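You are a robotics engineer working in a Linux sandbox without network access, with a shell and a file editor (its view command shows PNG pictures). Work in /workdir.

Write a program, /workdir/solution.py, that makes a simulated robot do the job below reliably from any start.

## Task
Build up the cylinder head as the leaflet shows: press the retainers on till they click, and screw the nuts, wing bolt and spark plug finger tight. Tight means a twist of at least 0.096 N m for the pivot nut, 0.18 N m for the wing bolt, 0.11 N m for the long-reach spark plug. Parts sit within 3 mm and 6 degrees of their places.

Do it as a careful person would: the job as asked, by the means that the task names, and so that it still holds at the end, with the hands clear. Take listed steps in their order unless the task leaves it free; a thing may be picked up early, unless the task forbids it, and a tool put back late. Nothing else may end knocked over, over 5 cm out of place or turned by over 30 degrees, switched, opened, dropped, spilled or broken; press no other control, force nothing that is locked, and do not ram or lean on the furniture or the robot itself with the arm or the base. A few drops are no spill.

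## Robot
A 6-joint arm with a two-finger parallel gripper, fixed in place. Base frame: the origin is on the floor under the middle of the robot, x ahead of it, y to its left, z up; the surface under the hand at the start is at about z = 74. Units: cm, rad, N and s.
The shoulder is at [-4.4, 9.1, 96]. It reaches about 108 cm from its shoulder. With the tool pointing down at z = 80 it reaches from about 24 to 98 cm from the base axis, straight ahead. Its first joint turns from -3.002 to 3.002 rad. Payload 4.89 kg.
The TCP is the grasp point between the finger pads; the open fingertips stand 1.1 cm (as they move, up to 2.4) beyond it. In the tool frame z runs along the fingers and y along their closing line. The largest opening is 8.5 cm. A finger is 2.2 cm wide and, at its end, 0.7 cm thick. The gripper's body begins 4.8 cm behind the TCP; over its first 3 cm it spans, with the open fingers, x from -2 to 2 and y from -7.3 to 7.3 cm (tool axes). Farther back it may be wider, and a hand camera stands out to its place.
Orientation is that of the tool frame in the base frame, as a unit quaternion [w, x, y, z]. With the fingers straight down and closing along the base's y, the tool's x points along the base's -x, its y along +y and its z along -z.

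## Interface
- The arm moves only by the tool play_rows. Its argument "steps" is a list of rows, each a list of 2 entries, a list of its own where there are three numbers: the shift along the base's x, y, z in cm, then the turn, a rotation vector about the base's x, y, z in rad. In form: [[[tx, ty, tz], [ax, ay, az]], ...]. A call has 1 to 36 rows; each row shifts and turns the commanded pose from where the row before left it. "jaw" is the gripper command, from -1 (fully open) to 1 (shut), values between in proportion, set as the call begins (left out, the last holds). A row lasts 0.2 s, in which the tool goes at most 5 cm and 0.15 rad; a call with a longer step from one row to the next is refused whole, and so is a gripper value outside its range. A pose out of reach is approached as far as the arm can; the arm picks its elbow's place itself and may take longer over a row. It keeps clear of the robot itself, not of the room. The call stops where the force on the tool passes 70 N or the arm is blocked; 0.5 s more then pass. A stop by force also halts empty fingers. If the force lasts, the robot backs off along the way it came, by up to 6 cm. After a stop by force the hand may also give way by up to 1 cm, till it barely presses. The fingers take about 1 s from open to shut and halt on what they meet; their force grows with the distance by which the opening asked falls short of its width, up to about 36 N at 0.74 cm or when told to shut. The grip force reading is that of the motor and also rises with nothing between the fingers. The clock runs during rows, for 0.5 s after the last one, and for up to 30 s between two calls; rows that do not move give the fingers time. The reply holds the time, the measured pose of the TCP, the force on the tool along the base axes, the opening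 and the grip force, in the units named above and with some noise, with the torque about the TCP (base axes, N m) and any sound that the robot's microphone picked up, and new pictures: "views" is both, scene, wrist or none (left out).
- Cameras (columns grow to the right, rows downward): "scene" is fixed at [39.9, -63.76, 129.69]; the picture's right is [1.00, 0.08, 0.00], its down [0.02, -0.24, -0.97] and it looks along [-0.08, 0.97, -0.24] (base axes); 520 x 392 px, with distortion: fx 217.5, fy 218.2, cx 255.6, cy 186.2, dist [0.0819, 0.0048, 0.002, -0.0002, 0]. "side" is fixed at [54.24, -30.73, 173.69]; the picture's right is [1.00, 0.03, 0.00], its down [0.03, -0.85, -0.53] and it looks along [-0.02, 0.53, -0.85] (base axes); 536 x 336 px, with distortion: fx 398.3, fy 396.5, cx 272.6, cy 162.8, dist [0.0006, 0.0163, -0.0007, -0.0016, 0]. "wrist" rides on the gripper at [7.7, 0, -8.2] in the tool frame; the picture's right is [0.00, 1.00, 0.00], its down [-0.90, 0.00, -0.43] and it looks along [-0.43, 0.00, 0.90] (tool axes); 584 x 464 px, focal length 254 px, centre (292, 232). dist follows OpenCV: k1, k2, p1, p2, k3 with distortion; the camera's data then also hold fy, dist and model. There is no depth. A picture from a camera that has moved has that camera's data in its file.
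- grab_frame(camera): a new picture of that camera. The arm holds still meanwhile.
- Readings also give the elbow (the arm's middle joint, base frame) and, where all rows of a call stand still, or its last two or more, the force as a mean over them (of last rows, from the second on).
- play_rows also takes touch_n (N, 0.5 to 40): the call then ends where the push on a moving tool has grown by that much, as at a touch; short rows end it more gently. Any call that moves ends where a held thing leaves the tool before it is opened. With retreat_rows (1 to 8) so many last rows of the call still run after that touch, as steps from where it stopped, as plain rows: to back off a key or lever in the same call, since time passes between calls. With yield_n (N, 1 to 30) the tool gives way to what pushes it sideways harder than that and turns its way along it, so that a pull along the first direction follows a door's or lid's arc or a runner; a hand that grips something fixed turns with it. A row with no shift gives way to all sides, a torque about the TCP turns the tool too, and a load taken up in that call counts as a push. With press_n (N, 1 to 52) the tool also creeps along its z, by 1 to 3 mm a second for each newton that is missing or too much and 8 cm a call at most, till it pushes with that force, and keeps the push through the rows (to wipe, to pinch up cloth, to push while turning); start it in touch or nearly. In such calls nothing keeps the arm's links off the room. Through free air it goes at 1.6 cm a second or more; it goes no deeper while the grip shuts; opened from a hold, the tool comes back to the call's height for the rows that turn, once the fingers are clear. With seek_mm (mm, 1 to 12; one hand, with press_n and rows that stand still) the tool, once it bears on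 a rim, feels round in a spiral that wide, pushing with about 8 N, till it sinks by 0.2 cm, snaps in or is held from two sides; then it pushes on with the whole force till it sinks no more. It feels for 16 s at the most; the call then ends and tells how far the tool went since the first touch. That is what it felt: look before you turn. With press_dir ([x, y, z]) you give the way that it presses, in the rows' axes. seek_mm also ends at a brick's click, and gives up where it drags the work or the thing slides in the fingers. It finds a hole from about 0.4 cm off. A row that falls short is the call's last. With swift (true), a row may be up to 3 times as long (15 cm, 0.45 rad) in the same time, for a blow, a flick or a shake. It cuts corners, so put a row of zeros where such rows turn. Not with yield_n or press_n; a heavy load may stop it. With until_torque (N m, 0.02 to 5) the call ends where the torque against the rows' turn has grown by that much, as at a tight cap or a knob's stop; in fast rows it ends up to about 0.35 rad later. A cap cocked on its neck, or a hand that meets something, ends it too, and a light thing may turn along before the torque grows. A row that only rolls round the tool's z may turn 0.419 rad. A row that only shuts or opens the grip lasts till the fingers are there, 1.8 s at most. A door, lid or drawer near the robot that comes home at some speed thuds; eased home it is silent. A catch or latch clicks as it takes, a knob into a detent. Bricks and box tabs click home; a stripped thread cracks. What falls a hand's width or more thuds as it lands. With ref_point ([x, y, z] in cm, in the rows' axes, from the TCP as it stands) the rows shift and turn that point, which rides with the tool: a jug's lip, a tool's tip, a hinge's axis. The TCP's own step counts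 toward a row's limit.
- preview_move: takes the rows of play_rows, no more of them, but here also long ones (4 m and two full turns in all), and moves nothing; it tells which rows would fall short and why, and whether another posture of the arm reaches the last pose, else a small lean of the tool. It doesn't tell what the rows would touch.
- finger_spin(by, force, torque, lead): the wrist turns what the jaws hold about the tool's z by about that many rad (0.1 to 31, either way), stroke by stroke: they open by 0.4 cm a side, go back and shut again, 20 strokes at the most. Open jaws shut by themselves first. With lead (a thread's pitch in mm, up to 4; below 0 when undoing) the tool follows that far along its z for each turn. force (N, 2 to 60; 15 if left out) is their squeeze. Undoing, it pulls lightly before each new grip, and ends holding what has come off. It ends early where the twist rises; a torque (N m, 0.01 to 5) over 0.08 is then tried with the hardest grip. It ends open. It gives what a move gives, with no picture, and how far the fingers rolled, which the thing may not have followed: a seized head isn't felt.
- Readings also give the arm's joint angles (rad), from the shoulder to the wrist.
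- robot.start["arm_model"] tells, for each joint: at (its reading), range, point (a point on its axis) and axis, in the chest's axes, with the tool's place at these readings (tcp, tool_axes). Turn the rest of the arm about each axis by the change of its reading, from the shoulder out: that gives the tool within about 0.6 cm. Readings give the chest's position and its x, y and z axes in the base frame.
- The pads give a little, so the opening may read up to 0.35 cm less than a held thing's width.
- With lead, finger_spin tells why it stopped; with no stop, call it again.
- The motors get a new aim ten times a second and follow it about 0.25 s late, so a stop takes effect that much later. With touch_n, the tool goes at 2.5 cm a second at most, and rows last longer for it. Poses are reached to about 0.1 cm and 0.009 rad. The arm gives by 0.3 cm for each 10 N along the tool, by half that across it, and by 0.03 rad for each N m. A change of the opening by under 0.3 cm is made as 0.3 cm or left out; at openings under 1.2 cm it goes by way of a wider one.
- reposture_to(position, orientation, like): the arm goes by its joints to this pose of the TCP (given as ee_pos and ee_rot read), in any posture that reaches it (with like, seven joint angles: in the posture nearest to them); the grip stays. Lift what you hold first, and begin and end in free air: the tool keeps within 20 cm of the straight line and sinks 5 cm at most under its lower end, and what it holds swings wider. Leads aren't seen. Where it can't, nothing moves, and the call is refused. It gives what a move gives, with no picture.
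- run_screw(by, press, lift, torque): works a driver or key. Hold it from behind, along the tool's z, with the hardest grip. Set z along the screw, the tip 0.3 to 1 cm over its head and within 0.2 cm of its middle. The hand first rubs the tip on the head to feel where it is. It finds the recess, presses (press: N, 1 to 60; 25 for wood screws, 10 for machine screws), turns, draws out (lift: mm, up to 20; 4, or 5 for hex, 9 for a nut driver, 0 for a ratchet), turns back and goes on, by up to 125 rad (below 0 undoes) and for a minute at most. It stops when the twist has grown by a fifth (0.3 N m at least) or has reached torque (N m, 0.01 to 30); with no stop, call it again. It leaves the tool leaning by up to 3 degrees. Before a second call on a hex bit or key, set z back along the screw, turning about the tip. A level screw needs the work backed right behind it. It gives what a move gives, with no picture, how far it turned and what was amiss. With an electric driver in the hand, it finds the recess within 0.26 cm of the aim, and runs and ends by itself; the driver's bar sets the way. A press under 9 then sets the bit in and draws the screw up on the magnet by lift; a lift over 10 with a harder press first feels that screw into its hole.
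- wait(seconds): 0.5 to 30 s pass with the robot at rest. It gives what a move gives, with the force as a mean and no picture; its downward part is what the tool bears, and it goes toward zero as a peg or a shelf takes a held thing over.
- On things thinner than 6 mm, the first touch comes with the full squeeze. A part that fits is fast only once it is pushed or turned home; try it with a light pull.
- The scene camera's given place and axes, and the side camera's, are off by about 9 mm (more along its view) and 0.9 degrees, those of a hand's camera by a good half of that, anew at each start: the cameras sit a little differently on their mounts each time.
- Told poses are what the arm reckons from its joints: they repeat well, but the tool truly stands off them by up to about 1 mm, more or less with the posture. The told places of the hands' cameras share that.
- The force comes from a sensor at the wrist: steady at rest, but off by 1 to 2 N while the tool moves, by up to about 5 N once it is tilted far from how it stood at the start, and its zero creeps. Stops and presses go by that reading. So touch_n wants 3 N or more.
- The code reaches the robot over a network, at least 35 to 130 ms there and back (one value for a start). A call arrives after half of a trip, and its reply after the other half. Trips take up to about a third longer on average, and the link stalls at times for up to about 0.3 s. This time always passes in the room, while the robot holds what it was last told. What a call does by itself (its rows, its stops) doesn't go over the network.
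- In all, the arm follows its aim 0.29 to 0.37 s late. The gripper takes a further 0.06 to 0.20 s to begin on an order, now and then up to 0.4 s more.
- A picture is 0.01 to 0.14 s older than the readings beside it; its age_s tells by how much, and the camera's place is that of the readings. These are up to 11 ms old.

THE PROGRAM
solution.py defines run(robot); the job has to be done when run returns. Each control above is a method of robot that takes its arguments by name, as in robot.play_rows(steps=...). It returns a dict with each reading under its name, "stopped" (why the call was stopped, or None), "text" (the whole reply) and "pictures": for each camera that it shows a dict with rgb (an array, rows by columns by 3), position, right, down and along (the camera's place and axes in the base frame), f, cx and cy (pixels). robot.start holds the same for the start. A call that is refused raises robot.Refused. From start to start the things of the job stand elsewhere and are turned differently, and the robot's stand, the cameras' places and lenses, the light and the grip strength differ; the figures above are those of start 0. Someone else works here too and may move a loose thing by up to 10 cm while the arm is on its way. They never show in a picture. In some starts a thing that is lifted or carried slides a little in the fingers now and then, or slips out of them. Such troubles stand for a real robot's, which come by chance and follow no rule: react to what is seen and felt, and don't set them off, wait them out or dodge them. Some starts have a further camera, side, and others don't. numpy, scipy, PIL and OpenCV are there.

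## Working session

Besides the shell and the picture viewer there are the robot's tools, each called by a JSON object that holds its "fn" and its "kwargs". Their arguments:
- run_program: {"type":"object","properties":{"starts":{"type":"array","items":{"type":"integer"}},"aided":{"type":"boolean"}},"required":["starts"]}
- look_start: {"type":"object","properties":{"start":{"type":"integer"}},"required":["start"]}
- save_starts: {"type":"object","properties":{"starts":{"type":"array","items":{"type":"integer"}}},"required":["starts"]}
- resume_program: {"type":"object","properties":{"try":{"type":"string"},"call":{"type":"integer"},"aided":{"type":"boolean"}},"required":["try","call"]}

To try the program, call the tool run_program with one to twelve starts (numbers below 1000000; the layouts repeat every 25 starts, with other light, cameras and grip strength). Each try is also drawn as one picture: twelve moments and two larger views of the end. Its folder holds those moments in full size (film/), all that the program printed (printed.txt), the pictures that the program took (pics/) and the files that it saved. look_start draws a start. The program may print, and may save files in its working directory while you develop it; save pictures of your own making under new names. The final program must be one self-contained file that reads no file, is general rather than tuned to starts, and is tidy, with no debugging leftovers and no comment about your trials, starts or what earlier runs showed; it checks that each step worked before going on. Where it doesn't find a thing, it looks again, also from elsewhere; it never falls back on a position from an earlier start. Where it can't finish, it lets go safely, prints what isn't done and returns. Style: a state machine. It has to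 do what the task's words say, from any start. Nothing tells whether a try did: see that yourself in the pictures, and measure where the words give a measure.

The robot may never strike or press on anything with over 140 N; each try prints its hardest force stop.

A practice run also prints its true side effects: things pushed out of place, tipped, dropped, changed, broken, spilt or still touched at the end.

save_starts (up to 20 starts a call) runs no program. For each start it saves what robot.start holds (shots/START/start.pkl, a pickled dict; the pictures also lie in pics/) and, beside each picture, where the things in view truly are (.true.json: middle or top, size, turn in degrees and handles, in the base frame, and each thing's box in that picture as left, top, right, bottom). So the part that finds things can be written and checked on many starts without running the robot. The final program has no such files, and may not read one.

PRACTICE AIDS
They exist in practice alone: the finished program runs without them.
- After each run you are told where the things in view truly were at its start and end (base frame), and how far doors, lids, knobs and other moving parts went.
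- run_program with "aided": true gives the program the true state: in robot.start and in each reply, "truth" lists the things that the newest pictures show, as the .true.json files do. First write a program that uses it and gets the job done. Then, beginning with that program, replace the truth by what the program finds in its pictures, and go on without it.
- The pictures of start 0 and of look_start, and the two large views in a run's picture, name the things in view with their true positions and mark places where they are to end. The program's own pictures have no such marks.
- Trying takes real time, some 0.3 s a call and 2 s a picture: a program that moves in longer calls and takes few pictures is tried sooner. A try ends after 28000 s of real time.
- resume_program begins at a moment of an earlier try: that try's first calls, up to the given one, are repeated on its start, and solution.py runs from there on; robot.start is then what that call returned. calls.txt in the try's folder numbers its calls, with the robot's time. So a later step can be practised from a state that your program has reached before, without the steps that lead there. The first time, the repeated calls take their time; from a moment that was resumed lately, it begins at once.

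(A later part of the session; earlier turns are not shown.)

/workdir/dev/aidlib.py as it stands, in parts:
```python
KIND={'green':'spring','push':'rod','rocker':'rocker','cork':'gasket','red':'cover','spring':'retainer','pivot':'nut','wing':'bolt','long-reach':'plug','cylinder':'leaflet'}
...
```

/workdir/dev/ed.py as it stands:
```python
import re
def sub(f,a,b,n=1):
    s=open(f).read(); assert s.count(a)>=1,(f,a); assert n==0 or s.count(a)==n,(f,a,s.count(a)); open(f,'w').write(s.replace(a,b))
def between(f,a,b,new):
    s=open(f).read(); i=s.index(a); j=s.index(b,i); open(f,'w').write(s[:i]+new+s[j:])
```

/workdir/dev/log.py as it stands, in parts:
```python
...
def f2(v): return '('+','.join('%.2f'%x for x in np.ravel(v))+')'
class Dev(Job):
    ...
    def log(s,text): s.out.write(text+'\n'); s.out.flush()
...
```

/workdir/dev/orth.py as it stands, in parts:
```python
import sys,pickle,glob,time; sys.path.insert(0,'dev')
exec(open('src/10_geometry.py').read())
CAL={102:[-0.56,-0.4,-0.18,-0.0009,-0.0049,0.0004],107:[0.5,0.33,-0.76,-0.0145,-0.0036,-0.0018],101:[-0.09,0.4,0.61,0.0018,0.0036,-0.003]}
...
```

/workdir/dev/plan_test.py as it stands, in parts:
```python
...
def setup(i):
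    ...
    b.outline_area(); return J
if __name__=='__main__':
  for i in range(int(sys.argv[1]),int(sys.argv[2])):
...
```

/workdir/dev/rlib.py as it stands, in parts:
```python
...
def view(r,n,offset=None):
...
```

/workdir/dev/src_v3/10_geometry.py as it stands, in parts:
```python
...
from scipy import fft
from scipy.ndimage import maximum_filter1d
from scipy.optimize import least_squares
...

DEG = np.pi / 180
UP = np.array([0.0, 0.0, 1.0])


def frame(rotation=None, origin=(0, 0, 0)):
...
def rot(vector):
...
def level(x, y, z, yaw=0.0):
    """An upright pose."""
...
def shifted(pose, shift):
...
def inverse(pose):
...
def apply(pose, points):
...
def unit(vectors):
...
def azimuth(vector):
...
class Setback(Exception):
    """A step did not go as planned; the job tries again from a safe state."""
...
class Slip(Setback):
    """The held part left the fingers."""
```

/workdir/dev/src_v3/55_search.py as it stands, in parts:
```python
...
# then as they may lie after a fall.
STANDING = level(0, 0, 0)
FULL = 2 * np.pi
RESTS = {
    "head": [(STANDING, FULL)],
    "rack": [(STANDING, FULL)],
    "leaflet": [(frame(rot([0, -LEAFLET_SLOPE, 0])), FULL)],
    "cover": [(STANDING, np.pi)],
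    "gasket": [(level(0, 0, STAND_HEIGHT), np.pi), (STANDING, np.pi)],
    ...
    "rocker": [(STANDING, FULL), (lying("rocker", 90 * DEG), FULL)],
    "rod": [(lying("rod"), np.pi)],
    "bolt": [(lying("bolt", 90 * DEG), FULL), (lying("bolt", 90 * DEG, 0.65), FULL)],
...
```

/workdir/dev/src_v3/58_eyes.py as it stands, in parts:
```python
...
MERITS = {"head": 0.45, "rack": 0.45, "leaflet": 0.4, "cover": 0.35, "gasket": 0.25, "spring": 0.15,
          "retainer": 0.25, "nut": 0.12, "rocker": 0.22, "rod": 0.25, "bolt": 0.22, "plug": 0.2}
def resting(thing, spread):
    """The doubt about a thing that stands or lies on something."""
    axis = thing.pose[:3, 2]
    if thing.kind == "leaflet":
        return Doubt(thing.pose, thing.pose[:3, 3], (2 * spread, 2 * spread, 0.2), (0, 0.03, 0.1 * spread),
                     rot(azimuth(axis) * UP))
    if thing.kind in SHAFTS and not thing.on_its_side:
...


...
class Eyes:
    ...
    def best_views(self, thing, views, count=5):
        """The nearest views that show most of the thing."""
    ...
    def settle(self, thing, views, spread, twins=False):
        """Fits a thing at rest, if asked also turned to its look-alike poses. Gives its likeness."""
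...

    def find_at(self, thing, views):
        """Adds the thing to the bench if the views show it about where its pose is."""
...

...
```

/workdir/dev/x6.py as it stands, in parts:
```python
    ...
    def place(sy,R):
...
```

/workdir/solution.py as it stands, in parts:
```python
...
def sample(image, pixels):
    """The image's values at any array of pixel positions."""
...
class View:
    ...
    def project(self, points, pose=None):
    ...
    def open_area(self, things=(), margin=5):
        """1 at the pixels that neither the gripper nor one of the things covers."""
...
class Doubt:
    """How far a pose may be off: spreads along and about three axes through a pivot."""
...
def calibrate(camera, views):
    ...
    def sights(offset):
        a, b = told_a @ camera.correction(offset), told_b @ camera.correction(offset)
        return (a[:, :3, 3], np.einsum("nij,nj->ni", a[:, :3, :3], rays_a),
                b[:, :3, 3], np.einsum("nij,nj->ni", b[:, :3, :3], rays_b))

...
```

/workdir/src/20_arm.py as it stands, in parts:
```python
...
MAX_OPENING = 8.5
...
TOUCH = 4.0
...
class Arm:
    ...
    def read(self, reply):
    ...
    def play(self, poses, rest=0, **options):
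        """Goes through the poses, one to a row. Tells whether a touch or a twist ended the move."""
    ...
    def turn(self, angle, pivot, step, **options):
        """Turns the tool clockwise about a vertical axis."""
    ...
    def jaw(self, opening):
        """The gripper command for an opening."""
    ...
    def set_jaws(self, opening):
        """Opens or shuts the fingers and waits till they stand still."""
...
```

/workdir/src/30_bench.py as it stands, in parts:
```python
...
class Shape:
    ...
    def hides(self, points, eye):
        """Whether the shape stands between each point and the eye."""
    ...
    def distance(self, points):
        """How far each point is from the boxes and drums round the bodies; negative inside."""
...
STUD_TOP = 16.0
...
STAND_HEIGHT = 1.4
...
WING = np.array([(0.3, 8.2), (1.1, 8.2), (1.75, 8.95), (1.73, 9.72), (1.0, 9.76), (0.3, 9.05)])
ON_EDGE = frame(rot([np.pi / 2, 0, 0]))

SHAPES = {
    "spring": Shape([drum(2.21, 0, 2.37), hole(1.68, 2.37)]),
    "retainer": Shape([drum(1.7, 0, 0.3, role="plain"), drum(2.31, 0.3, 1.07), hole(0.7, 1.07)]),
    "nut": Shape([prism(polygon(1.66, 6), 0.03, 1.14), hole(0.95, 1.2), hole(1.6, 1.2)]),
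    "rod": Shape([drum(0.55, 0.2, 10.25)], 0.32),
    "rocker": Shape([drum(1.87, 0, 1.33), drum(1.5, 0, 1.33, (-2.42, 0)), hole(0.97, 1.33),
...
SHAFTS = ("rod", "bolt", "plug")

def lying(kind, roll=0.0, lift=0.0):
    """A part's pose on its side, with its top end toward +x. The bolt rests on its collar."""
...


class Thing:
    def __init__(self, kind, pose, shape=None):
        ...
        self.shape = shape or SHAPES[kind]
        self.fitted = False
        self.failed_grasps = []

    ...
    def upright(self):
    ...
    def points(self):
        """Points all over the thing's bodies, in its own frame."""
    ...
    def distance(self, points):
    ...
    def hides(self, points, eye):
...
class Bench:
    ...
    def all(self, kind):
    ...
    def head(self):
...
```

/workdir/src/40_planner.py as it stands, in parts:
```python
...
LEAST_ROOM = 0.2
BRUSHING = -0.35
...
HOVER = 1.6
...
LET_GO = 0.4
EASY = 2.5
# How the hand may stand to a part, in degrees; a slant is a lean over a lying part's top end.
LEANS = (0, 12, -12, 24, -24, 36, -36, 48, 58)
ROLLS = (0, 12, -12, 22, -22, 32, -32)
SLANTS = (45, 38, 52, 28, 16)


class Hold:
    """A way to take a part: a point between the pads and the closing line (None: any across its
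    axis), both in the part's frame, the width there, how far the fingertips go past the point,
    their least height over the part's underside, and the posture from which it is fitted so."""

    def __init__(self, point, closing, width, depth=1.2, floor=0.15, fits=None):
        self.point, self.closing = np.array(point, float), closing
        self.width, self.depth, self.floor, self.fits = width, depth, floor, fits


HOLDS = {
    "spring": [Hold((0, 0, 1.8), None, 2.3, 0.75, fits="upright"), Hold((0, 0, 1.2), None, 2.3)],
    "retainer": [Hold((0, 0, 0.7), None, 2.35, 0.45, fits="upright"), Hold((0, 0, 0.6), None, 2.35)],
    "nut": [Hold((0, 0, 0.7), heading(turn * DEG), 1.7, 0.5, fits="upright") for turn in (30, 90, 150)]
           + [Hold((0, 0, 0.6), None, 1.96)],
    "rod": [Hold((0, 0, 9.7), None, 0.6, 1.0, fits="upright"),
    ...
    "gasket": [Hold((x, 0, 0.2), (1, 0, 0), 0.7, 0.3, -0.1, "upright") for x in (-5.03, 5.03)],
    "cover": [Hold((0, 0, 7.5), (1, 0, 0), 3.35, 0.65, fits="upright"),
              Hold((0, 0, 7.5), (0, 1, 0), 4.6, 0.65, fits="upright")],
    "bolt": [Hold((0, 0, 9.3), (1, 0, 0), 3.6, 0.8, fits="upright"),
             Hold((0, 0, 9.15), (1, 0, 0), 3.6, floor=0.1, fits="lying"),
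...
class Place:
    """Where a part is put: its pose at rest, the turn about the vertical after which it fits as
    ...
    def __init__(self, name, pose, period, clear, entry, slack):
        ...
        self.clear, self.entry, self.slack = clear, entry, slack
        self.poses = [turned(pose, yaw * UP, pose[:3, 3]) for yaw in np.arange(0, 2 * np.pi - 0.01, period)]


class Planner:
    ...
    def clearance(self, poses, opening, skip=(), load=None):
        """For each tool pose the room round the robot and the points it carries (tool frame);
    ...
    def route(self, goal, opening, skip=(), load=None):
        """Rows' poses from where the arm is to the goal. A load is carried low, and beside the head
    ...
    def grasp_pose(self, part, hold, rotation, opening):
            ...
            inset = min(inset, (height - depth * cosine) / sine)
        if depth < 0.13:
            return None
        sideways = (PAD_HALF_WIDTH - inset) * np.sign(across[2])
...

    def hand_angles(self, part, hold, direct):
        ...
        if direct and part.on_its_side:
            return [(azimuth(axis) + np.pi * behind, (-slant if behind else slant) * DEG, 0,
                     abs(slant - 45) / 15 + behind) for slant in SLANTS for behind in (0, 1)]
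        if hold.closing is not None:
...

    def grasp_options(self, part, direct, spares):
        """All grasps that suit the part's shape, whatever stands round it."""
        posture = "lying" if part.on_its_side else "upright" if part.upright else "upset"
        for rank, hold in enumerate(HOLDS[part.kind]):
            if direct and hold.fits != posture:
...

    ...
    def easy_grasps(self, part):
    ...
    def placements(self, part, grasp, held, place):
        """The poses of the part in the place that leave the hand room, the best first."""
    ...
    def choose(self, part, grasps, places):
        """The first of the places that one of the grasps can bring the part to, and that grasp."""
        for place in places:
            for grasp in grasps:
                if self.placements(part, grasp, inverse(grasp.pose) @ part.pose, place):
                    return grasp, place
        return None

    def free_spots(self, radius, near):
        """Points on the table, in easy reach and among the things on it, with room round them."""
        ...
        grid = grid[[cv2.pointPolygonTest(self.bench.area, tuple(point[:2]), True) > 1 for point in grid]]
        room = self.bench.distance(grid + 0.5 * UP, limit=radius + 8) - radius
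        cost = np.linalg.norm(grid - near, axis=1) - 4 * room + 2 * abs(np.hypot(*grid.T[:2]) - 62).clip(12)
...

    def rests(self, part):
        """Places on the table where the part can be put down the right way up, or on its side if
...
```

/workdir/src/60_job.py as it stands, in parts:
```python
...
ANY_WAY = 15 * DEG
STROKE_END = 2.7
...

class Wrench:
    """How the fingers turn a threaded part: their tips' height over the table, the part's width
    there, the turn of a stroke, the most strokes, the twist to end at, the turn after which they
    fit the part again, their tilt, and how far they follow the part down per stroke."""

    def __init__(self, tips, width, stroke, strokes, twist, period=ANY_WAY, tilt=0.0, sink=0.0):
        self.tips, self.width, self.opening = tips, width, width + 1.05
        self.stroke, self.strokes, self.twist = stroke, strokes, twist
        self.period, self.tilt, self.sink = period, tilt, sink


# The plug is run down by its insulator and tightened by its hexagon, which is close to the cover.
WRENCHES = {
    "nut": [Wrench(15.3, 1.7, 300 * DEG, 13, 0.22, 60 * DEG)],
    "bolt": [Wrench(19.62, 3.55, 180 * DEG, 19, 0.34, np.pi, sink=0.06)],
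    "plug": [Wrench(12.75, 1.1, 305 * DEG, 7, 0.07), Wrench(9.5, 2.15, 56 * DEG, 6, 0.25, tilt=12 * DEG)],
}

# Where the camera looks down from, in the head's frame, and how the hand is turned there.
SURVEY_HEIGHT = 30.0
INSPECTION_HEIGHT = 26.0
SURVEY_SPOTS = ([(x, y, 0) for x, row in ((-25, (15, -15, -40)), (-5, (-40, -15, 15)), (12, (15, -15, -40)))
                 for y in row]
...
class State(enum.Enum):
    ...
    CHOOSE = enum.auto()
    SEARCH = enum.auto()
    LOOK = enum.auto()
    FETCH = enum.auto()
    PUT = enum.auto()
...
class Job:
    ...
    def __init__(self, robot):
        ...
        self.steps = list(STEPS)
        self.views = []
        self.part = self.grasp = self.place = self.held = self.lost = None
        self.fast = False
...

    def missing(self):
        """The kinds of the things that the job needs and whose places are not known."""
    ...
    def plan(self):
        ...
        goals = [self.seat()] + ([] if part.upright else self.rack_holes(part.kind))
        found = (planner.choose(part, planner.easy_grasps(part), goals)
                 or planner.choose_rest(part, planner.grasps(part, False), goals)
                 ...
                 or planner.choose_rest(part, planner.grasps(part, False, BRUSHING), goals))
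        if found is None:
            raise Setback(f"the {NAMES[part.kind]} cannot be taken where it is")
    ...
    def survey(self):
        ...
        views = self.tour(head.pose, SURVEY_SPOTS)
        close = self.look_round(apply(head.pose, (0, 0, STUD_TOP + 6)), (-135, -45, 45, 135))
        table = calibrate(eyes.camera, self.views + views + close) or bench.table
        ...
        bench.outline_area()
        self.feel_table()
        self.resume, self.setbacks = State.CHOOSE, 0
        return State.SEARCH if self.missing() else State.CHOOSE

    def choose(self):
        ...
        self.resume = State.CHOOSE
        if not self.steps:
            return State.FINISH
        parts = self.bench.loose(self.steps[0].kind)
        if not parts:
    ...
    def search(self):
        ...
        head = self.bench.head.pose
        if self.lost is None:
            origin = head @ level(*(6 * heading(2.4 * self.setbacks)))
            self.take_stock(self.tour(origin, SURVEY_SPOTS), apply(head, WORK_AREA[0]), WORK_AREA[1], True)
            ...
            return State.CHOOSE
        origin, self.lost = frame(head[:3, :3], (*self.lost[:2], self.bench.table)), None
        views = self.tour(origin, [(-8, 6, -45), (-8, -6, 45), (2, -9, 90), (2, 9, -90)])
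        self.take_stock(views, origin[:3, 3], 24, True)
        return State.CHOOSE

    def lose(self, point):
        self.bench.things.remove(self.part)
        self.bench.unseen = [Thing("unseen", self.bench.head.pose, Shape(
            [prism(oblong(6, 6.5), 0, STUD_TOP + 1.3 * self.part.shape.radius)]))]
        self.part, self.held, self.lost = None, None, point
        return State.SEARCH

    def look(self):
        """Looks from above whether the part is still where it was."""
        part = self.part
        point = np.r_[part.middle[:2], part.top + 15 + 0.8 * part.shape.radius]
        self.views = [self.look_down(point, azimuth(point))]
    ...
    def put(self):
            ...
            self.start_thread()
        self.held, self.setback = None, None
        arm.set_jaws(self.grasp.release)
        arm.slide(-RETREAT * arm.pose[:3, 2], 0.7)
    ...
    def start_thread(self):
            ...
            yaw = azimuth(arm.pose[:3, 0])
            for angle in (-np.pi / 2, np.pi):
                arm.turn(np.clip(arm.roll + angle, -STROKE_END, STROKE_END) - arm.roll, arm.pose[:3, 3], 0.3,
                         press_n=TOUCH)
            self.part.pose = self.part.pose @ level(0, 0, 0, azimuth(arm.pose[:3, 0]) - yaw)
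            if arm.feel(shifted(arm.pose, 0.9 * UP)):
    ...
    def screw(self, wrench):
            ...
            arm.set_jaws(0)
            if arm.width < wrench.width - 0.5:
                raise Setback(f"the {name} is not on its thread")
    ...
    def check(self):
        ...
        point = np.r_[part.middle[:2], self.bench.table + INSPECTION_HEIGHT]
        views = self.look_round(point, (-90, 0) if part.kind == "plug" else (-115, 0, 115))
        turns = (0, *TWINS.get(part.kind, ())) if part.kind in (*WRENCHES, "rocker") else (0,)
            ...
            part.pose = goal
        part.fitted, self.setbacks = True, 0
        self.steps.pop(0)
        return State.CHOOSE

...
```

```bash
cd /workdir; python - <<'E'
exec(open('dev/ed.py').read())
B,P,J,A='src/30_bench.py','src/40_planner.py','src/60_job.py','src/20_arm.py'
sub(P,'SLANTS = (45, 38, 52, 28, 16)','SLANTS = {45: 0, 38: 0.5, 52: 0.5, 28: 2.6, 16: 3.5}')
sub(P,'''            return [(azimuth(axis) + np.pi * behind, (-slant if behind else slant) * DEG, 0,
                     abs(slant - 45) / 15 + behind) for slant in SLANTS for behind in (0, 1)]''','''            return [(azimuth(axis) + np.pi * behind, (-slant if behind else slant) * DEG, 0, awkward + behind)
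                    for slant, awkward in SLANTS.items() for behind in (0, 1)]''')
sub(P,"# How the hand may stand to a part, in degrees; a slant is a lean over a lying part's top end.","# How the hand may stand to a part, in degrees. A slant is a lean over a lying part's top end, and\n# comes with how awkward it is.")
between(J,'class Wrench:','# Where the camera looks down','''class Wrench:
    """How the fingers turn a threaded part: their tips' height over the table, the part's width
    there, their opening between strokes, the turn of a stroke, the most strokes, the twist to end
    at, the turn after which they fit the part again, their tilt, and how far they follow the part
    down per stroke."""

    def __init__(self, tips, width, opening, stroke, strokes, twist, period=ANY_WAY, tilt=0.0, sink=0.0):
        self.tips, self.width, self.opening = tips, width, opening
        self.stroke, self.strokes, self.twist = stroke, strokes, twist
        self.period, self.tilt, self.sink = period, tilt, sink


# The plug is run down by its insulator and tightened by its hexagon, which is close to the cover.
WRENCHES = {
    "nut": [Wrench(15.3, 1.7, 2.8, 300 * DEG, 13, 0.22, 60 * DEG)],
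    "bolt": [Wrench(19.62, 0.4, 4.6, 180 * DEG, 19, 0.34, np.pi, sink=0.06)],
    "plug": [Wrench(12.75, 1.1, 2.1, 305 * DEG, 7, 0.07),
             Wrench(9.5, 2.1, 3.2, 56 * DEG, 6, 0.25, tilt=12 * DEG)],
}

''')
sub(J,'if arm.width < wrench.width - 0.5:','if arm.width < 0.6 * wrench.width:')
sub(J,'''            for angle in (-np.pi / 2, np.pi):
                arm.turn(np.clip(arm.roll + angle, -STROKE_END, STROKE_END) - arm.roll, arm.pose[:3, 3], 0.3,
                         press_n=TOUCH)
''','''            for end in (-STROKE_END, STROKE_END):
                arm.turn(end - arm.roll, arm.pose[:3, 3], 0.3, press_n=TOUCH)
''')
E
cat > dev/fall_test.py <<'E'
# offline planning from fallen poses: fall_test.py layout n [kinds]
exec(open('dev/plan_test.py').read().split("if __name__")[0])
rng=np.random.default_rng(int(sys.argv[1]))
FL=frame(rot([np.pi,0,0]))
def down(kind,p): return shifted(p,-apply(p,np.vstack(SHAPES[kind].corners))[:,2].min()*UP)
POSES={'spring':[lying('spring')],'retainer':[lying('retainer'),down('retainer',FL)],'nut':[lying('nut'),lying('nut',30*DEG)],'rod':[lying('rod')],'rocker':[lying('rocker',90*DEG)],'gasket':[level(0,0,0)],'cover':[lying('cover'),lying('cover',90*DEG),down('cover',FL)],'bolt':[lying('bolt',90*DEG)],'plug':[lying('plug')]}
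J=setup(int(sys.argv[1])); b=J.bench; done=set()
while J.steps:
    st=J.steps[0]; J.choose(); p=J.part
    if st.kind not in done and (len(sys.argv)<4 or st.kind in sys.argv[3]):
      for pi,rest in enumerate(POSES[st.kind]):
        res=collections.Counter(); t0=time.time()
        for k in range(int(sys.argv[2])):
            while True:
                p.pose=b.head.pose@level(rng.uniform(-25,15),rng.uniform(-30,20),0,rng.uniform(0,7))@rest
                if b.distance(apply(p.pose,p.points()),[p]).min()>0.1: break
            hist=[]; at=apply(inverse(b.head.pose),p.middle)[:2].round(0)
            for k in range(4):
                try: J.plan()
                except Setback as e: hist.append('NONE%s'%at); break
                g=J.grasp; held=inverse(g.pose)@p.pose
                pose=J.planner.placements(p,g,held,J.place)[0]
                J.arm.pose=shifted(g.pose,4*UP); J.arm.width=g.hold.width; goal=shifted(pose,(J.place.clear+HOVER)*UP)@inverse(held)
                try: J.planner.route(goal,g.hold.width,[p],apply(held,p.points()))
                except Setback: hist.append('NOROUTE')
                hist.append('%s(h%d %.0f/%.0f)'%(J.place.name[0],HOLDS[p.kind].index(g.hold),np.degrees(np.arccos(-g.pose[2,2])),np.degrees(np.arccos(-goal[2,2]))))
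                p.pose=pose if J.place.name!='table' else shifted(pose,-.4*UP)
                if J.place.name=='seat': break
            res['>'.join(hist).replace('s(h0 0/0)','S').replace('s(h1 0/0)','S')]+=1
        print(st.kind,pi,'%.0fs'%(time.time()-t0),dict(res),flush=True)
    done.add(st.kind); p.pose=b.head.pose@level(*st.at,st.ends); p.fitted=True; J.steps.pop(0)
E
timeout 560 python dev/fall_test.py 2 5
```

```text
spring 0 7s {'t(h1 48/42)>S': 1, 't(h1 58/32)>S': 1, 't(h1 36/54)>S': 1, 't(h0 27/66)>S': 1, 'NONE[ 0. 17.]': 1}
retainer 0 18s {'t(h1 36/54)>S': 1, 'NONE[-4. 14.]': 1, 't(h1 61/32)>S': 1, 't(h0 27/66)>S': 1, 'NONE[8. 2.]': 1}
retainer 1 34s {'t(h1 58/39)>NONE[-7. 15.]': 1, 't(h1 58/34)>NONE[-11.  -4.]': 1, 't(h1 48/43)>t(h1 48/42)>S': 1, 't(h1 58/37)>t(h1 48/42)>S': 1, 't(h1 48/42)>t(h1 36/54)>S': 1}
rod 0 5s {'s(h1 45/45)': 1, 't(h2 0/0)>s(h1 45/45)': 1, 't(h1 0/0)>s(h1 38/52)': 1, 't(h2 12/12)>s(h1 45/45)': 1, 't(h1 12/12)>s(h1 45/45)': 1}
rocker 0 6s {'t(h3 36/54)>S': 2, 't(h3 24/66)>S': 1, 'NONE[  0. -16.]': 1, 'NONE[ 14. -26.]': 1}
nut 0 15s {'t(h1 24/66)>S': 1, 'NONE[-23.  18.]': 1, 't(h3 24/66)>S': 1, 'NONE[-9. -8.]': 1, 't(h3 36/54)>s(h2 0/0)': 1}
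nut 1 10s {'t(h3 24/66)>S': 1, 'NONE[ -3. -15.]': 1, 't(h3 59/32)>S': 1, 't(h3 59/32)>s(h2 0/0)': 1, 't(h3 49/42)>s(h2 0/0)': 1}
gasket 0 4s {'S': 5}
cover 0 7s {'t(h1 36/54)>S': 2, 't(h1 24/66)>S': 1, 'NONE[-19.   0.]': 1, 't(h1 12/78)>S': 1}
cover 1 7s {'t(h0 36/54)>S': 1, 'NONE[-27.  -0.]': 1, 'NONE[-19.  -3.]': 1, 't(h0 24/66)>S': 1, 't(h0 12/78)>S': 1}
cover 2 10s {'NONE[ -8. -17.]': 1, 't(h1 36/54)>t(h1 12/78)>S': 2, 't(h1 12/78)>t(h1 24/66)>S': 1, 't(h0 36/54)>t(h0 36/54)>S': 1}
bolt 0 10s {'t(h2 0/0)>s(h1 45/40)': 1, 't(h4 0/0)>s(h1 45/40)': 1, 's(h1 45/40)': 3}
plug 0 11s {'s(h1 45/45)': 3, 't(h2 0/0)>s(h1 45/45)': 1, 't(h1 0/0)>s(h1 45/45)': 1}
```

```bash
cd /workdir; python - <<'E'
exec(open('dev/ed.py').read())
B,P,J,A='src/30_bench.py','src/40_planner.py','src/60_job.py','src/20_arm.py'
s=open(P).read(); s=s[:s.index('    def rests(self, part)')]+'''    def rests(self, part, righting=True):
        """Places on the table for the part: as it lies, or a quarter turn nearer to upright."""
        if part.kind in SHAFTS:
            rolls = [np.sign(part.roll) * 90 * DEG] * (part.kind == "bolt") + [part.roll]
            rests = [lying(part.kind, roll) for roll in rolls]
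        elif part.upside_down:
            rests = [lying(part.kind, k * 90 * DEG) for k in range(4)] if righting else [overturned(part.kind)]
        else:
            rests = [lying(part.kind, part.roll) if part.on_its_side and not righting else STANDING]
        spots = self.free_spots(part.shape.radius, part.middle)
        for spot, turn, rest in itertools.product(spots, range(0, 360, 30), rests):
            centred = shifted(rest, -apply(rest, part.shape.middle) * [1, 1, 0])
            yaw = azimuth(self.bench.head.pose[:3, 0]) + turn * DEG
            yield Place("table", level(*(spot + LET_GO * UP), yaw) @ centred, FULL, 2.0, 0.6, 1.0)

    def choose_rest(self, part, grasps, goals, righting=True):
        """A grasp and a place on the table from where the part can be brought to one of the goals."""
        former, tried = part.pose, 0
        for place in self.rests(part, righting) if grasps else ():
            found = self.choose(part, grasps, [place])
            if found:
                part.pose = shifted(place.pose, -LET_GO * UP)
                ready = part.upright or part.kind in SHAFTS
                handy = (self.choose(part, self.easy_grasps(part), goals) if ready
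                         else self.choose_rest(part, self.grasps(part, False), goals))
                part.pose, tried = former, tried + (not ready)
                if handy or tried > 8:
                    return handy and found
        return None
'''
open(P,'w').write(s)
sub(P,'''        for place in places:
            for grasp in grasps:
                if self.placements(part, grasp, inverse(grasp.pose) @ part.pose, place):
                    return grasp, place
''','''        for place in places:
            for grasp in grasps:
                held = inverse(grasp.pose) @ part.pose
                if place.pose[2, :3] @ held[2, :3] < -0.15 and self.placements(part, grasp, held, place):
                    return grasp, place
''')
sub(P,'np.arange(0, 2 * np.pi - 0.01, period)','np.arange(0, FULL - 0.01, period)')
sub('src/55_search.py','STANDING = level(0, 0, 0)\nFULL = 2 * np.pi\n','')
sub('src/10_geometry.py','DEG = np.pi / 180\n','DEG = np.pi / 180\nFULL = 2 * np.pi\n')
sub(B,'ON_EDGE = frame(','STANDING = frame()\nON_EDGE = frame(')
between(B,'def lying(','class Thing','''def grounded(kind, rotation, lift=0.0):
    """The pose in which a part, turned so, just touches the ground."""
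    return frame(rotation, (lift - (np.vstack(SHAPES[kind].corners) @ rotation[2]).min()) * UP)


def lying(kind, roll=0.0, lift=0.0):
    """A part's pose on its side, with its top end toward +x. The bolt rests on its collar."""
    pitch = 4.8 * DEG if kind == "bolt" else 0.0
    return grounded(kind, rot([0, np.pi / 2 - pitch, 0]) @ rot(roll * UP), lift)


def overturned(kind):
    return grounded(kind, rot([np.pi, 0, 0]))


''')
between(J,'''        found = (planner.choose(part, planner.easy''','''        if found is None''','''        found = planner.choose(part, planner.easy_grasps(part), goals)
        for least in (LEAST_ROOM, BRUSHING):
            grasps = [] if found else planner.grasps(part, False, least)
            found = (found or planner.choose_rest(part, grasps, goals)
                     or planner.choose(part, planner.grasps(part, True, least), goals)
                     or planner.choose_rest(part, grasps, goals, righting=False))
''')
E
(timeout 560 python dev/fall_test.py 2 6 spring,retainer,rod,rocker > /tmp/f1 2>&1 & timeout 560 python dev/fall_test.py 7 6 nut,cover,bolt,plug > /tmp/f2 2>&1; wait); cat /tmp/f1 /tmp/f2
```

```text
spring 0 12s {'t(h1 48/42)>S': 1, 't(h1 58/32)>S': 1, 't(h1 36/54)>S': 1, 't(h0 27/66)>S': 2, 't(h1 22/22)>t(h1 27/66)>S': 1}
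retainer 0 28s {'t(h1 0/0)>t(h0 27/66)>S': 1, 't(h1 12/12)>t(h1 36/54)>S': 1, 't(h0 27/66)>S': 1, 't(h1 27/27)>t(h0 27/66)>S': 1, 't(h1 25/25)>t(h0 27/66)>S': 1, 't(h1 49/42)>S': 1}
retainer 1 27s {'t(h1 36/54)>t(h0 27/66)>S': 1, 't(h1 48/43)>t(h1 48/42)>S': 1, 't(h1 58/37)>t(h1 48/42)>S': 1, 't(h1 48/42)>t(h1 36/54)>S': 1, 't(h1 48/42)>t(h1 48/42)>S': 1, 't(h1 24/66)>t(h1 24/66)>S': 1}
rod 0 7s {'t(h1 0/0)>s(h1 38/52)': 1, 't(h2 12/12)>s(h1 45/45)': 1, 't(h1 12/12)>s(h1 45/45)': 1, 't(h2 0/0)>s(h1 45/45)': 1, 't(h1 0/0)>s(h1 45/45)': 1, 's(h1 38/52)': 1}
rocker 0 10s {'t(h2 0/0)>t(h3 48/42)>S': 1, 't(h3 36/54)>S': 2, 't(h3 24/66)>S': 2, 't(h2 0/0)>t(h3 36/54)>S': 1}
nut 0 20s {'t(h3 58/58)>t(h3 59/32)>S': 1, 't(h3 58/32)>S': 1, 't(h3 36/54)>S': 2, 't(h3 12/12)>t(h3 48/42)>s(h2 0/0)': 1, 't(h3 0/0)>t(h3 36/54)>S': 1}
nut 1 13s {'t(h3 36/54)>S': 1, 't(h3 0/0)>t(h3 48/42)>s(h2 0/0)': 1, 't(h3 49/42)>s(h2 0/0)': 1, 't(h3 48/42)>S': 2, 't(h3 0/0)>t(h3 49/42)>S': 1}
cover 0 7s {'NONE[ -5. -25.]': 1, 'NONE[ -9. -25.]': 1, 't(h1 24/66)>S': 3, 'NONE[ -5. -23.]': 1}
cover 1 8s {'NONE[13. 17.]': 1, 'NONE[ -1. -19.]': 1, 't(h0 24/66)>S': 2, 't(h0 36/54)>S': 1, 'NONE[ 15. -21.]': 1}
cover 2 13s {'NONE[-25.   8.]': 1, 'NONE[-20.  -9.]': 1, 'NONE[-24.   1.]': 1, 'NONE[-17. -12.]': 1, 'NONE[-11. -16.]': 1, 'NONE[-15.  10.]': 1}
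bolt 0 15s {'t(h4 12/12)>s(h1 38/47)': 1, 't(h1 0/0)>s(h1 38/47)': 2, 's(h1 45/40)': 3}
plug 0 11s {'s(h1 38/52)': 1, 's(h1 45/45)': 3, 't(h1 0/0)>s(h1 45/45)': 2}
```

```bash
cd /workdir; python - <<'E'
exec(open('dev/ed.py').read())
B,P,J,A='src/30_bench.py','src/40_planner.py','src/60_job.py','src/20_arm.py'
between(P,'class Hold:','HOLDS = {','''class Hold:
    """A way to take a part: a point between the pads and the closing line (None: any across its
    axis), both in the part's frame, the width there, how far the fingertips go past the point,
    their least height over the part's underside, the posture from which it is fitted so, and the
    end that the hand has to come from (1: the top, -1: the bottom, 0: either)."""

    def __init__(self, point, closing, width, depth=1.2, floor=0.15, fits=None, end=0):
        self.point, self.closing = np.array(point, float), closing
        self.width, self.depth, self.floor, self.fits, self.end = width, depth, floor, fits, end


''')
between(P,'    "cover": [Hold','    "bolt": [Hold','''    "cover": [Hold((0, 0, 7.5), (1, 0, 0), 3.35, 0.65, fits="upright", end=1),
              Hold((0, 0, 7.5), (0, 1, 0), 4.6, 0.65, fits="upright", end=1)]
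             + [Hold((x, y, 1.0), unit(np.array([x, y, 0])), 0.3, 1.0, end=-1)
                for x, y in ((5.1, 0), (-5.1, 0), (0, 5.5), (0, -5.5))],
''')
sub(P,'''        if depth < 0.13:
            return None''','''        if depth < 0.13 or hold.end and hold.end * along @ part.pose[:3, 2] > -0.35:
            return None''')
E
cat > /tmp/t2.py <<'E'
exec(open('dev/plan_test.py').read().split("if __name__")[0])
for i in (7,2,11):
  J=setup(i); b=J.bench
  while J.steps[0].kind!='cover':
    st=J.steps[0]; J.choose(); p=J.part; p.pose=b.head.pose@level(*st.at,st.ends); p.fitted=True; J.steps.pop(0)
  J.choose(); p=J.part; p.pose=b.head.pose@level(-20,-9,0)@overturned('cover')
  print([(apply(inverse(b.head.pose),s)[:2].round(0).tolist(),round(np.hypot(*s[:2])),b.distance(s[None]+.5*UP,[p],20).round(1)) for s in J.planner.free_spots(p.shape.radius,p.middle)],p.shape.radius)
  for s in J.planner.free_spots(p.shape.radius,p.middle)[:2]:
    o=''
    for t in range(0,360,30):
      p.pose=level(*s,t*DEG)@shifted(lying('cover'),(-4,0,0)); o+=' %d/%d'%(len(g:=J.planner.grasps(p,False)),bool(J.planner.choose_rest(p,g,[J.seat()])))
    print(o)
E
python /tmp/t2.py
```

```text
[([-6.0, -24.0], 74, array([10])), ([-6.0, -30.0], 76, array([12]))] 8.572476244377057
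 20/0 20/0 32/0 36/0 30/0 34/0 22/0 14/0 30/0 30/0 28/0 30/0
 18/0 18/0 32/0 36/0 32/0 32/0 10/0 20/0 30/0 36/0 32/0 34/0
[([-15.0, -27.0], 56, array([12])), ([-6.0, -24.0], 62, array([11]))] 8.572476244377057
 34/1 36/1 34/1 36/1 20/1 28/1 36/1 36/1 32/1 36/1 20/1 30/1
 36/1 36/1 32/1 30/1 30/1 26/1 36/1 34/1 26/1 30/1 22/1 24/1
[([-15.0, -39.0], 67, array([16])), ([-24.0, -33.0], 57, array([14])), ([-9.0, -33.0], 67, array([13])), ([-6.0, -27.0], 66, array([11]))] 8.572476244377057
 36/0 36/1 36/1 34/0 16/0 34/0 36/0 36/0 36/1 36/0 14/0 34/0
 36/1 36/1 36/1 32/1 20/1 36/1 36/1 36/1 36/1 34/1 24/1 34/1
```

```bash
cd /workdir; python - <<'E'
exec(open('dev/ed.py').read())
B,P,J,A='src/30_bench.py','src/40_planner.py','src/60_job.py','src/20_arm.py'
sub(P,'def free_spots(self, radius, near):','def free_spots(self, radius, near, skip=()):')
sub(P,'self.bench.distance(grid + 0.5 * UP, limit=radius + 8)','self.bench.distance(grid + 0.5 * UP, skip, radius + 8)')
sub(P,'self.free_spots(part.shape.radius, part.middle)','self.free_spots(part.shape.radius, part.middle, [part])')
E
(timeout 560 python dev/fall_test.py 2 6 cover > /tmp/f1 2>&1 & timeout 560 python dev/fall_test.py 7 6 cover > /tmp/f2 2>&1; wait); cat /tmp/f1 /tmp/f2; sed -n 1,30p dev/vlib.py | cut -c1-200
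```

```text
cover 0 9s {'t(h1 36/54)>S': 5, 'NONE[-12.   4.]': 1}
cover 1 11s {'t(h0 24/66)>S': 5, 't(h2 24/24)>t(h0 24/66)>S': 1}
cover 2 15s {'t(h5 36/54)>t(h1 36/54)>S': 6}
cover 0 14s {'t(h1 24/66)>S': 4, 't(h4 24/24)>t(h1 24/66)>S': 2}
cover 1 12s {'t(h0 36/54)>S': 4, 't(h0 24/66)>S': 2}
cover 2 20s {'t(h5 24/66)>t(h1 24/66)>S': 4, 't(h4 36/54)>t(h1 24/66)>S': 2}
import sys,pickle,glob,time,os; sys.path.insert(0,'dev')
for f in sorted(glob.glob('src/[1-5]*.py'))+['dev/aidlib.py']: exec(compile(open(f).read(),f,'exec'))
def load_run(path,tags=None):
    A=pickle.load(open(path+'/data.pkl','rb')); cam=Camera(); VS=[]
    for d in A['D']:
        if tags and d['tag'].split()[0] not in tags: continue
        v=View(cam,d['pic'],d['pose'],d['width']); v.tag=d['tag']; v.truth=d['truth']; v.target=d.get('target'); VS.append(v)
    cf=path+'/cal.pkl'
    if os.path.exists(cf): cam.offset=pickle.load(open(cf,'rb'))
    else:
        z=calibrate(cam,[v for v in VS if v.tag in('start','over','survey','head')])
        cam.offset[:3]-=(z-74)*VS[0].told[2,:3]; pickle.dump(cam.offset,open(cf,'wb'))
    T={}
    for d in A['D']:
        if d['tag'].startswith(('above','pre')): break
        for t in d['truth']: T[(t['name'],tuple(t['centre']))]=t
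    things=fixtures(T.values())+[truth_thing(t) for t in T.values() if t['name'].split()[0] in KIND]
    return cam,VS,things
def overlay(v,things,others=(),centre=None,R=60,S=4,gain=1.3):
    if centre is None: im=v.rgb; o=np.zeros(2)
    else:
        c=np.round(v.project(centre)); o=c-R
        im=cv2.getRectSubPix(v.rgb,(2*R+1,2*R+1),tuple(map(float,c)))
    im=np.clip(cv2.resize(im,None,fx=S,fy=S,interpolation=cv2.INTER_CUBIC)*gain,0,255).astype(np.uint8)
    for t in things:
        ol=Outline(t,v,[x for x in others if x is not t])
        for p in (v.project(apply(t.pose,ol.points))-o+.5)*S-.5:
            cv2.circle(im,(int(round(p[0])),int(round(p[1]))),1 if S>1.5 else 0,(0,255,255),-1)
    return im
def grid(ims,cols,out='/tmp/a.png'):
```

```bash
cd /workdir; cat > src/57_change.py <<'E'


class Change:
    """What differs between a view and one that was taken before from the same place."""

    def __init__(self, before, stock, view, bench):
        ground = [(x, y, 25) for x in (-9, 9) for y in (-9, 9)]
        mapping = cv2.getPerspectiveTransform(*(each.project(apply(view.pose, ground)).astype(np.float32)
                                                for each in (before, view)))
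        old = cv2.warpPerspective(before.colour, mapping, tuple(view.size), borderMode=cv2.BORDER_REPLICATE)
        old *= np.median(view.colour[..., 0]) / np.median(old[..., 0])
        excess = np.maximum(view.colour - cv2.dilate(old, None), cv2.erode(old, None) - view.colour).clip(0)
        moved = [thing for these, those in ((stock, bench.things), (bench.things, stock)) for thing in these
                 if not any(other.kind == thing.kind and np.linalg.norm(other.middle - thing.middle) < 0.7
                            for other in those)]
        self.view, self.valid = view, view.open_area(moved)
        differs = (np.linalg.norm(excess, axis=2) > 6 + 2 * view.noise).astype(np.uint8)
        differs = cv2.morphologyEx(differs, cv2.MORPH_CLOSE, np.ones((7, 7), np.uint8))
        self.mask = cv2.dilate(differs, None) * self.valid


def changed_space(changes, bench, corner, cell, counts):
    """A grid of cells, true where most of the views that see the cell show a change."""
    cells = np.indices(counts, np.float32).reshape(3, -1).T
    votes = np.zeros(len(cells), np.uint8)
    for change in changes:
        votes += sample(change.mask, change.view.project(corner + cell * cells))
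    index = np.flatnonzero(votes >= 2)
    index = index[bench.distance(corner + cell * cells[index], limit=1.0) > -0.4]
    points = corner + cell * cells[index]
    marked, seen = np.zeros((2, len(points)))
    for change in changes:
        pixels = change.view.project(points)
        sees = sample(change.valid, pixels) > 0
        for thing in bench.things:
            sees[sees] = ~thing.hides(points[sees], change.view.pose[:3, 3])
        marked, seen = marked + sees * sample(change.mask, pixels), seen + sees
    space = np.zeros(len(cells), bool)
    space[index] = marked > 0.6 * seen + 0.5
    return space.reshape(counts)


def poses_filling(kind, space, corner, cell, count):
    """Poses, of any orientation, in which a thing lies as far as can be inside the true cells."""
    random = np.random.default_rng(0)
    shape, apart = SHAPES[kind], distance_transform_edt(~space) * cell
    points = random.uniform(-shape.radius, shape.radius, (200000, 3)) + shape.middle
    points = points[shape.distance(points) < 0][:60] - shape.middle

    def fill(turns, middles, blur):
        places = (points @ turns.transpose(0, 2, 1) + middles[:, None] - corner) / cell
        index = np.clip(np.round(places), 0, np.array(space.shape) - 1).astype(int)
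        return (1 / (1 + (apart[tuple(index.T)] / blur) ** 2)).mean(0) - (places[..., 2] < -1).mean(1)

    turns = Rotation.random(20000, random).as_matrix()
    turns[::2] = (Rotation.from_rotvec(random.uniform(0, FULL, (10000, 1)) * UP).as_matrix()
                  @ random.choice([rest[:3, :3] for rest, _ in RESTS[kind]], 10000))
    middles = (corner + cell * random.choice(np.argwhere(space), 20000)
               - np.einsum("nij,nj->ni", turns, random.choice(points, 20000)))
    results = []
    for k in np.argsort(-fill(turns, middles, 0.2 * shape.radius))[:3 * count]:
        turn, middle = turns[k], middles[k]
        for spread in np.geomspace(0.25, 0.03, 8):
            steps = np.vstack([np.zeros(6), random.normal(0, spread, (150, 6))])
            trials = Rotation.from_rotvec(steps[:, :3]).as_matrix() @ turn, middle + 0.6 * shape.radius * steps[:, 3:]
            scores = fill(*trials, 0.2 + spread * shape.radius)
            turn, middle = (each[scores.argmax()] for each in trials)
        results.append((scores.max(), frame(turn, middle - turn @ shape.middle)))
    return [pose for _, pose in sorted(results, key=lambda result: -result[0])[:count]]
E
python - <<'E'
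exec(open('dev/ed.py').read())
B,P,J,A,Y='src/30_bench.py','src/40_planner.py','src/60_job.py','src/20_arm.py','src/58_eyes.py'
sub('src/10_geometry.py','import maximum_filter1d','import distance_transform_edt, maximum_filter1d')
sub(B,'        self.fitted = False\n','        self.fitted = self.askew = False\n')
sub(P,'''        posture = "lying" if part.on_its_side else "upright" if part.upright else "upset"
''','''        posture = "askew" if part.askew else "lying" if part.on_its_side else "upright" if part.upright else "upset"
''')
sub(Y,'''    axis = thing.pose[:3, 2]
    if thing.kind == "leaflet":''','''    axis = thing.pose[:3, 2]
    if thing.askew:
        return Doubt(thing.pose, thing.middle, [spread] * 3, [min(0.25, 1.5 * spread / thing.shape.radius)] * 3)
    if thing.kind == "leaflet":''')
sub(Y,'''    def find_at(self''','''    def find_askew(self, kind, changes, centre):
        """Adds to the bench a thing that has fallen round the point and may lie anyhow, on anything."""
        cell, counts = 0.35, (140, 140, 70)
        corner = np.r_[centre[:2] - cell * counts[0] / 2, self.bench.table + 0.15]
        space = changed_space(changes, self.bench, corner, cell, counts)
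        if not space.any():
            return
        views = [change.view for change in changes]
        for change in changes:
            change.view.field *= cv2.dilate(change.mask, None)[..., None]
        candidates = []
        for pose in poses_filling(kind, space, corner, cell, 20):
            thing = Thing(kind, pose)
            thing.askew = True
            close = self.best_views(thing, views)
            self.settle(thing, close, 0.3)
            candidates.append((self.merit(thing, close), thing, close))
        merit, thing, close = max(candidates, key=lambda entry: entry[0])
        if merit > MERITS[kind]:
            self.settle(thing, close, 0.2, twins=True)
            self.bench.things.append(thing)

    def find_at(self''')
S='src/55_search.py'
between(S,'    "cover": [(STANDING, np.pi)],','    "rod": [(lying','''    "cover": [(STANDING, np.pi), (overturned("cover"), np.pi), (lying("cover"), FULL), (lying("cover", 90 * DEG), FULL)],
    "gasket": [(level(0, 0, STAND_HEIGHT), np.pi), (STANDING, np.pi)],
    "spring": [(STANDING, 0), (lying("spring"), np.pi)],
    "retainer": [(STANDING, 0), (overturned("retainer"), 0), (lying("retainer"), FULL)],
    "nut": [(STANDING, 60 * DEG), (lying("nut"), np.pi)],
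    "rocker": [(STANDING, FULL), (lying("rocker", 90 * DEG), FULL)],
''')
sub(J,'    SEARCH = enum.auto()\n','    SEARCH = enum.auto()\n    COMPARE = enum.auto()\n')
sub(J,'        self.views = []\n        self.part =','        self.views, self.bench_record, self.head_record = [], [], []\n        self.part =')
sub(J,'''        self.feel_table()
        self.resume''','''        self.feel_table()
        self.bench_record, self.head_record = self.record(views), self.record(close)
        self.resume''')
sub(J,'''    def missing(self):''','''    def record(self, views):
        """The views, each with the things as they stand in it."""
        stock = [Thing(thing.kind, thing.pose) for thing in self.bench.things]
        return [(view, stock) for view in views]

    def missing(self):''')
sub(J,'''        origin, self.lost = frame(head[:3, :3], (*self.lost[:2], self.bench.table)), None
''','''        origin = frame(head[:3, :3], (*self.lost[:2], self.bench.table))
''')
sub(J,'''        self.take_stock(views, origin[:3, 3], 24, True)
        return State.CHOOSE
''','''        self.take_stock(views, origin[:3, 3], 24, True)
        return State.COMPARE

    def compare(self):
        """Takes earlier pictures again, to find by what has changed a part that lies on something."""
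        bench, spot, self.lost = self.bench, self.lost, None
        if self.steps[0].kind in self.missing():
            near = sorted(self.bench_record, key=lambda entry: np.hypot(*(entry[0].pose[:2, 3] - spot[:2])))[:8]
            changes = [Change(before, stock, self.look_from(before.tool), bench)
                       for before, stock in self.head_record + near
                       if self.planner.clearance([before.tool], MAX_OPENING)[0] > 1]
            self.eyes.find_askew(self.steps[0].kind, changes, spot)
        return State.CHOOSE
''')
sub(J,'else (-115, 0, 115))','else ALL_ROUND)')
sub(J,'(0, 0, STUD_TOP + 6)), (-135, -45, 45, 135))','(0, 0, STUD_TOP + 6)), ALL_ROUND)')
sub(J,'SURVEY_SPOTS = (','ALL_ROUND = (-135, -45, 45, 135)\nSURVEY_SPOTS = (')
sub(J,'''        part.fitted, self.setbacks = True, 0
''','''        part.fitted, self.setbacks = True, 0
        self.head_record = self.record(views)
''')
sub(J,'        self.held, self.setback = None, None\n','        self.held, self.setback, part.askew = None, None, False\n')
sub(J,'''        if self.lost is None:
            origin''','''        if self.lost is None:
            origin''')
E
cat > dev/drop.py <<'E'

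class Dropper(Dev):
    """Opens the fingers once somewhere on the way of each part, to practise the recovery."""
    def __init__(s,robot):
        super().__init__(robot); s.rng=np.random.default_rng(int(abs(np.sum(robot.start['pictures']['wrist']['rgb'][::7,::7].astype(int))))); s.dropped=set(); s.drops=[]
    def carry(s,goal):
        key=len(s.steps)
        if key in s.dropped or s.part.kind not in DROP or s.rng.random()>CHANCE: return super().carry(goal)
        s.dropped.add(key); arm=s.arm
        way=s.planner.route(goal,arm.width,[s.part],apply(s.held,s.part.points()))
        k=int(len(way)*s.rng.uniform(LATE,1.0))
        if k>2: arm.play(way[:k-1])
        try: arm.play(way[max(k-1,0):k+2],jaw=arm.jaw(arm.width+0.9),rest=3)
        except Slip: pass
        arm.rest(3,views='scene'); p=apply(arm.pose@s.held,s.part.shape.middle); H=inverse(s.bench.head.pose)
        known=[t.middle for t in s.bench.things if t is not s.part and t.kind==s.part.kind]
        c=[x for x in s.truth if KIND.get(x['name'].split()[0])==s.part.kind and all(np.linalg.norm(x['centre']-m)>.6 for m in known)]
        s.log('DROP %s %d/%d from %s lands %s'%(s.part.kind,k,len(way),f2(apply(H,p)),[(f2(apply(H,x['centre'])),x['tilt']) for x in c]))
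        raise Slip('dropped')
    def finish(s):
        if s.steps and s.resume is not State.ORIENT:
            s.log('GIVEUP %s %s'%(s.steps[0].kind,s.setback)); s.steps.pop(0); s.setbacks=0; s.lost=s.part=None; s.bench.unseen=[]
            if s.held is not None: s.arm.set_jaws(8); s.held=None
            return State.CHOOSE
        return super().finish()
    def note(s,text): s.log('NOTE '+text)
def run(robot): Dropper(robot).run()
E
cat > dev/build.sh <<'E'
#!/bin/bash
# build.sh final | build.sh [kind,kind,...] [drop kinds] [chance] [late]
cd /workdir
if [ "$1" = final ]; then cat src/[1-9]*.py > solution.py; else (cat src/[1-9]*.py dev/aidlib.py; echo "ONLY='$1'.split(',') if '$1' else None"; cat dev/log.py; if [ -n "$2" ]; then echo "DROP='$2'; CHANCE=${3:-1}; LATE=${4:-0}; MOST_SETBACKS=5"; cat dev/drop.py; fi) > solution.py; fi
python -c "import ast;ast.parse(open('solution.py').read())" && python -m pyflakes solution.py 2>/dev/null | head; wc -l solution.py
E
dev/build.sh nut,rod,plug rod 1 0; grep -n "def hides" -A3 src/30_bench.py | head; python -c "
import numpy as np,cv2
exec(open('solution.py').read())
print(sample(np.ones((5,5),np.uint8),np.zeros((0,2))).shape)
print(Thing('head',frame()).hides(np.zeros((0,3)),np.ones(3)))
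x=np.zeros((1400000,2)); print(sample(np.ones((5,5),np.uint8),x).shape)"
```

```text
2233 solution.py
106:    def hides(self, points, eye):
107-        """Whether the shape stands between each point and the eye."""
108-        near = points @ self.normals.T - self.offsets + 0.02
109-        far = eye @ self.normals.T - self.offsets + 0.02
--
249:    def hides(self, points, eye):
250-        back = inverse(self.pose)
251-        return self.shape.hides(apply(back, points), apply(back, eye))
252-
(0,)
[]
(1400000,)
```

```bash
cd /workdir; python - <<'E'
exec(open('dev/ed.py').read())
J='src/60_job.py'
sub(J,'''        self.part, self.held, self.lost = None, None, point
''','''        self.setback, self.setbacks = Setback(f"the {NAMES[self.part.kind]} is lost"), self.setbacks + 1
        self.part, self.held, self.lost = None, None, point
''')
sub(J,'''        if not self.steps:
            return State.FINISH
        parts''','''        if not self.steps or self.setbacks >= MOST_SETBACKS:
            return State.FINISH
        parts''')
E
sed -i 's/MOST_SETBACKS=5/MOST_SETBACKS=7/' dev/build.sh; dev/build.sh rod,rocker,nut,plug rod,nut 1 0
```

```text
2234 solution.py
```

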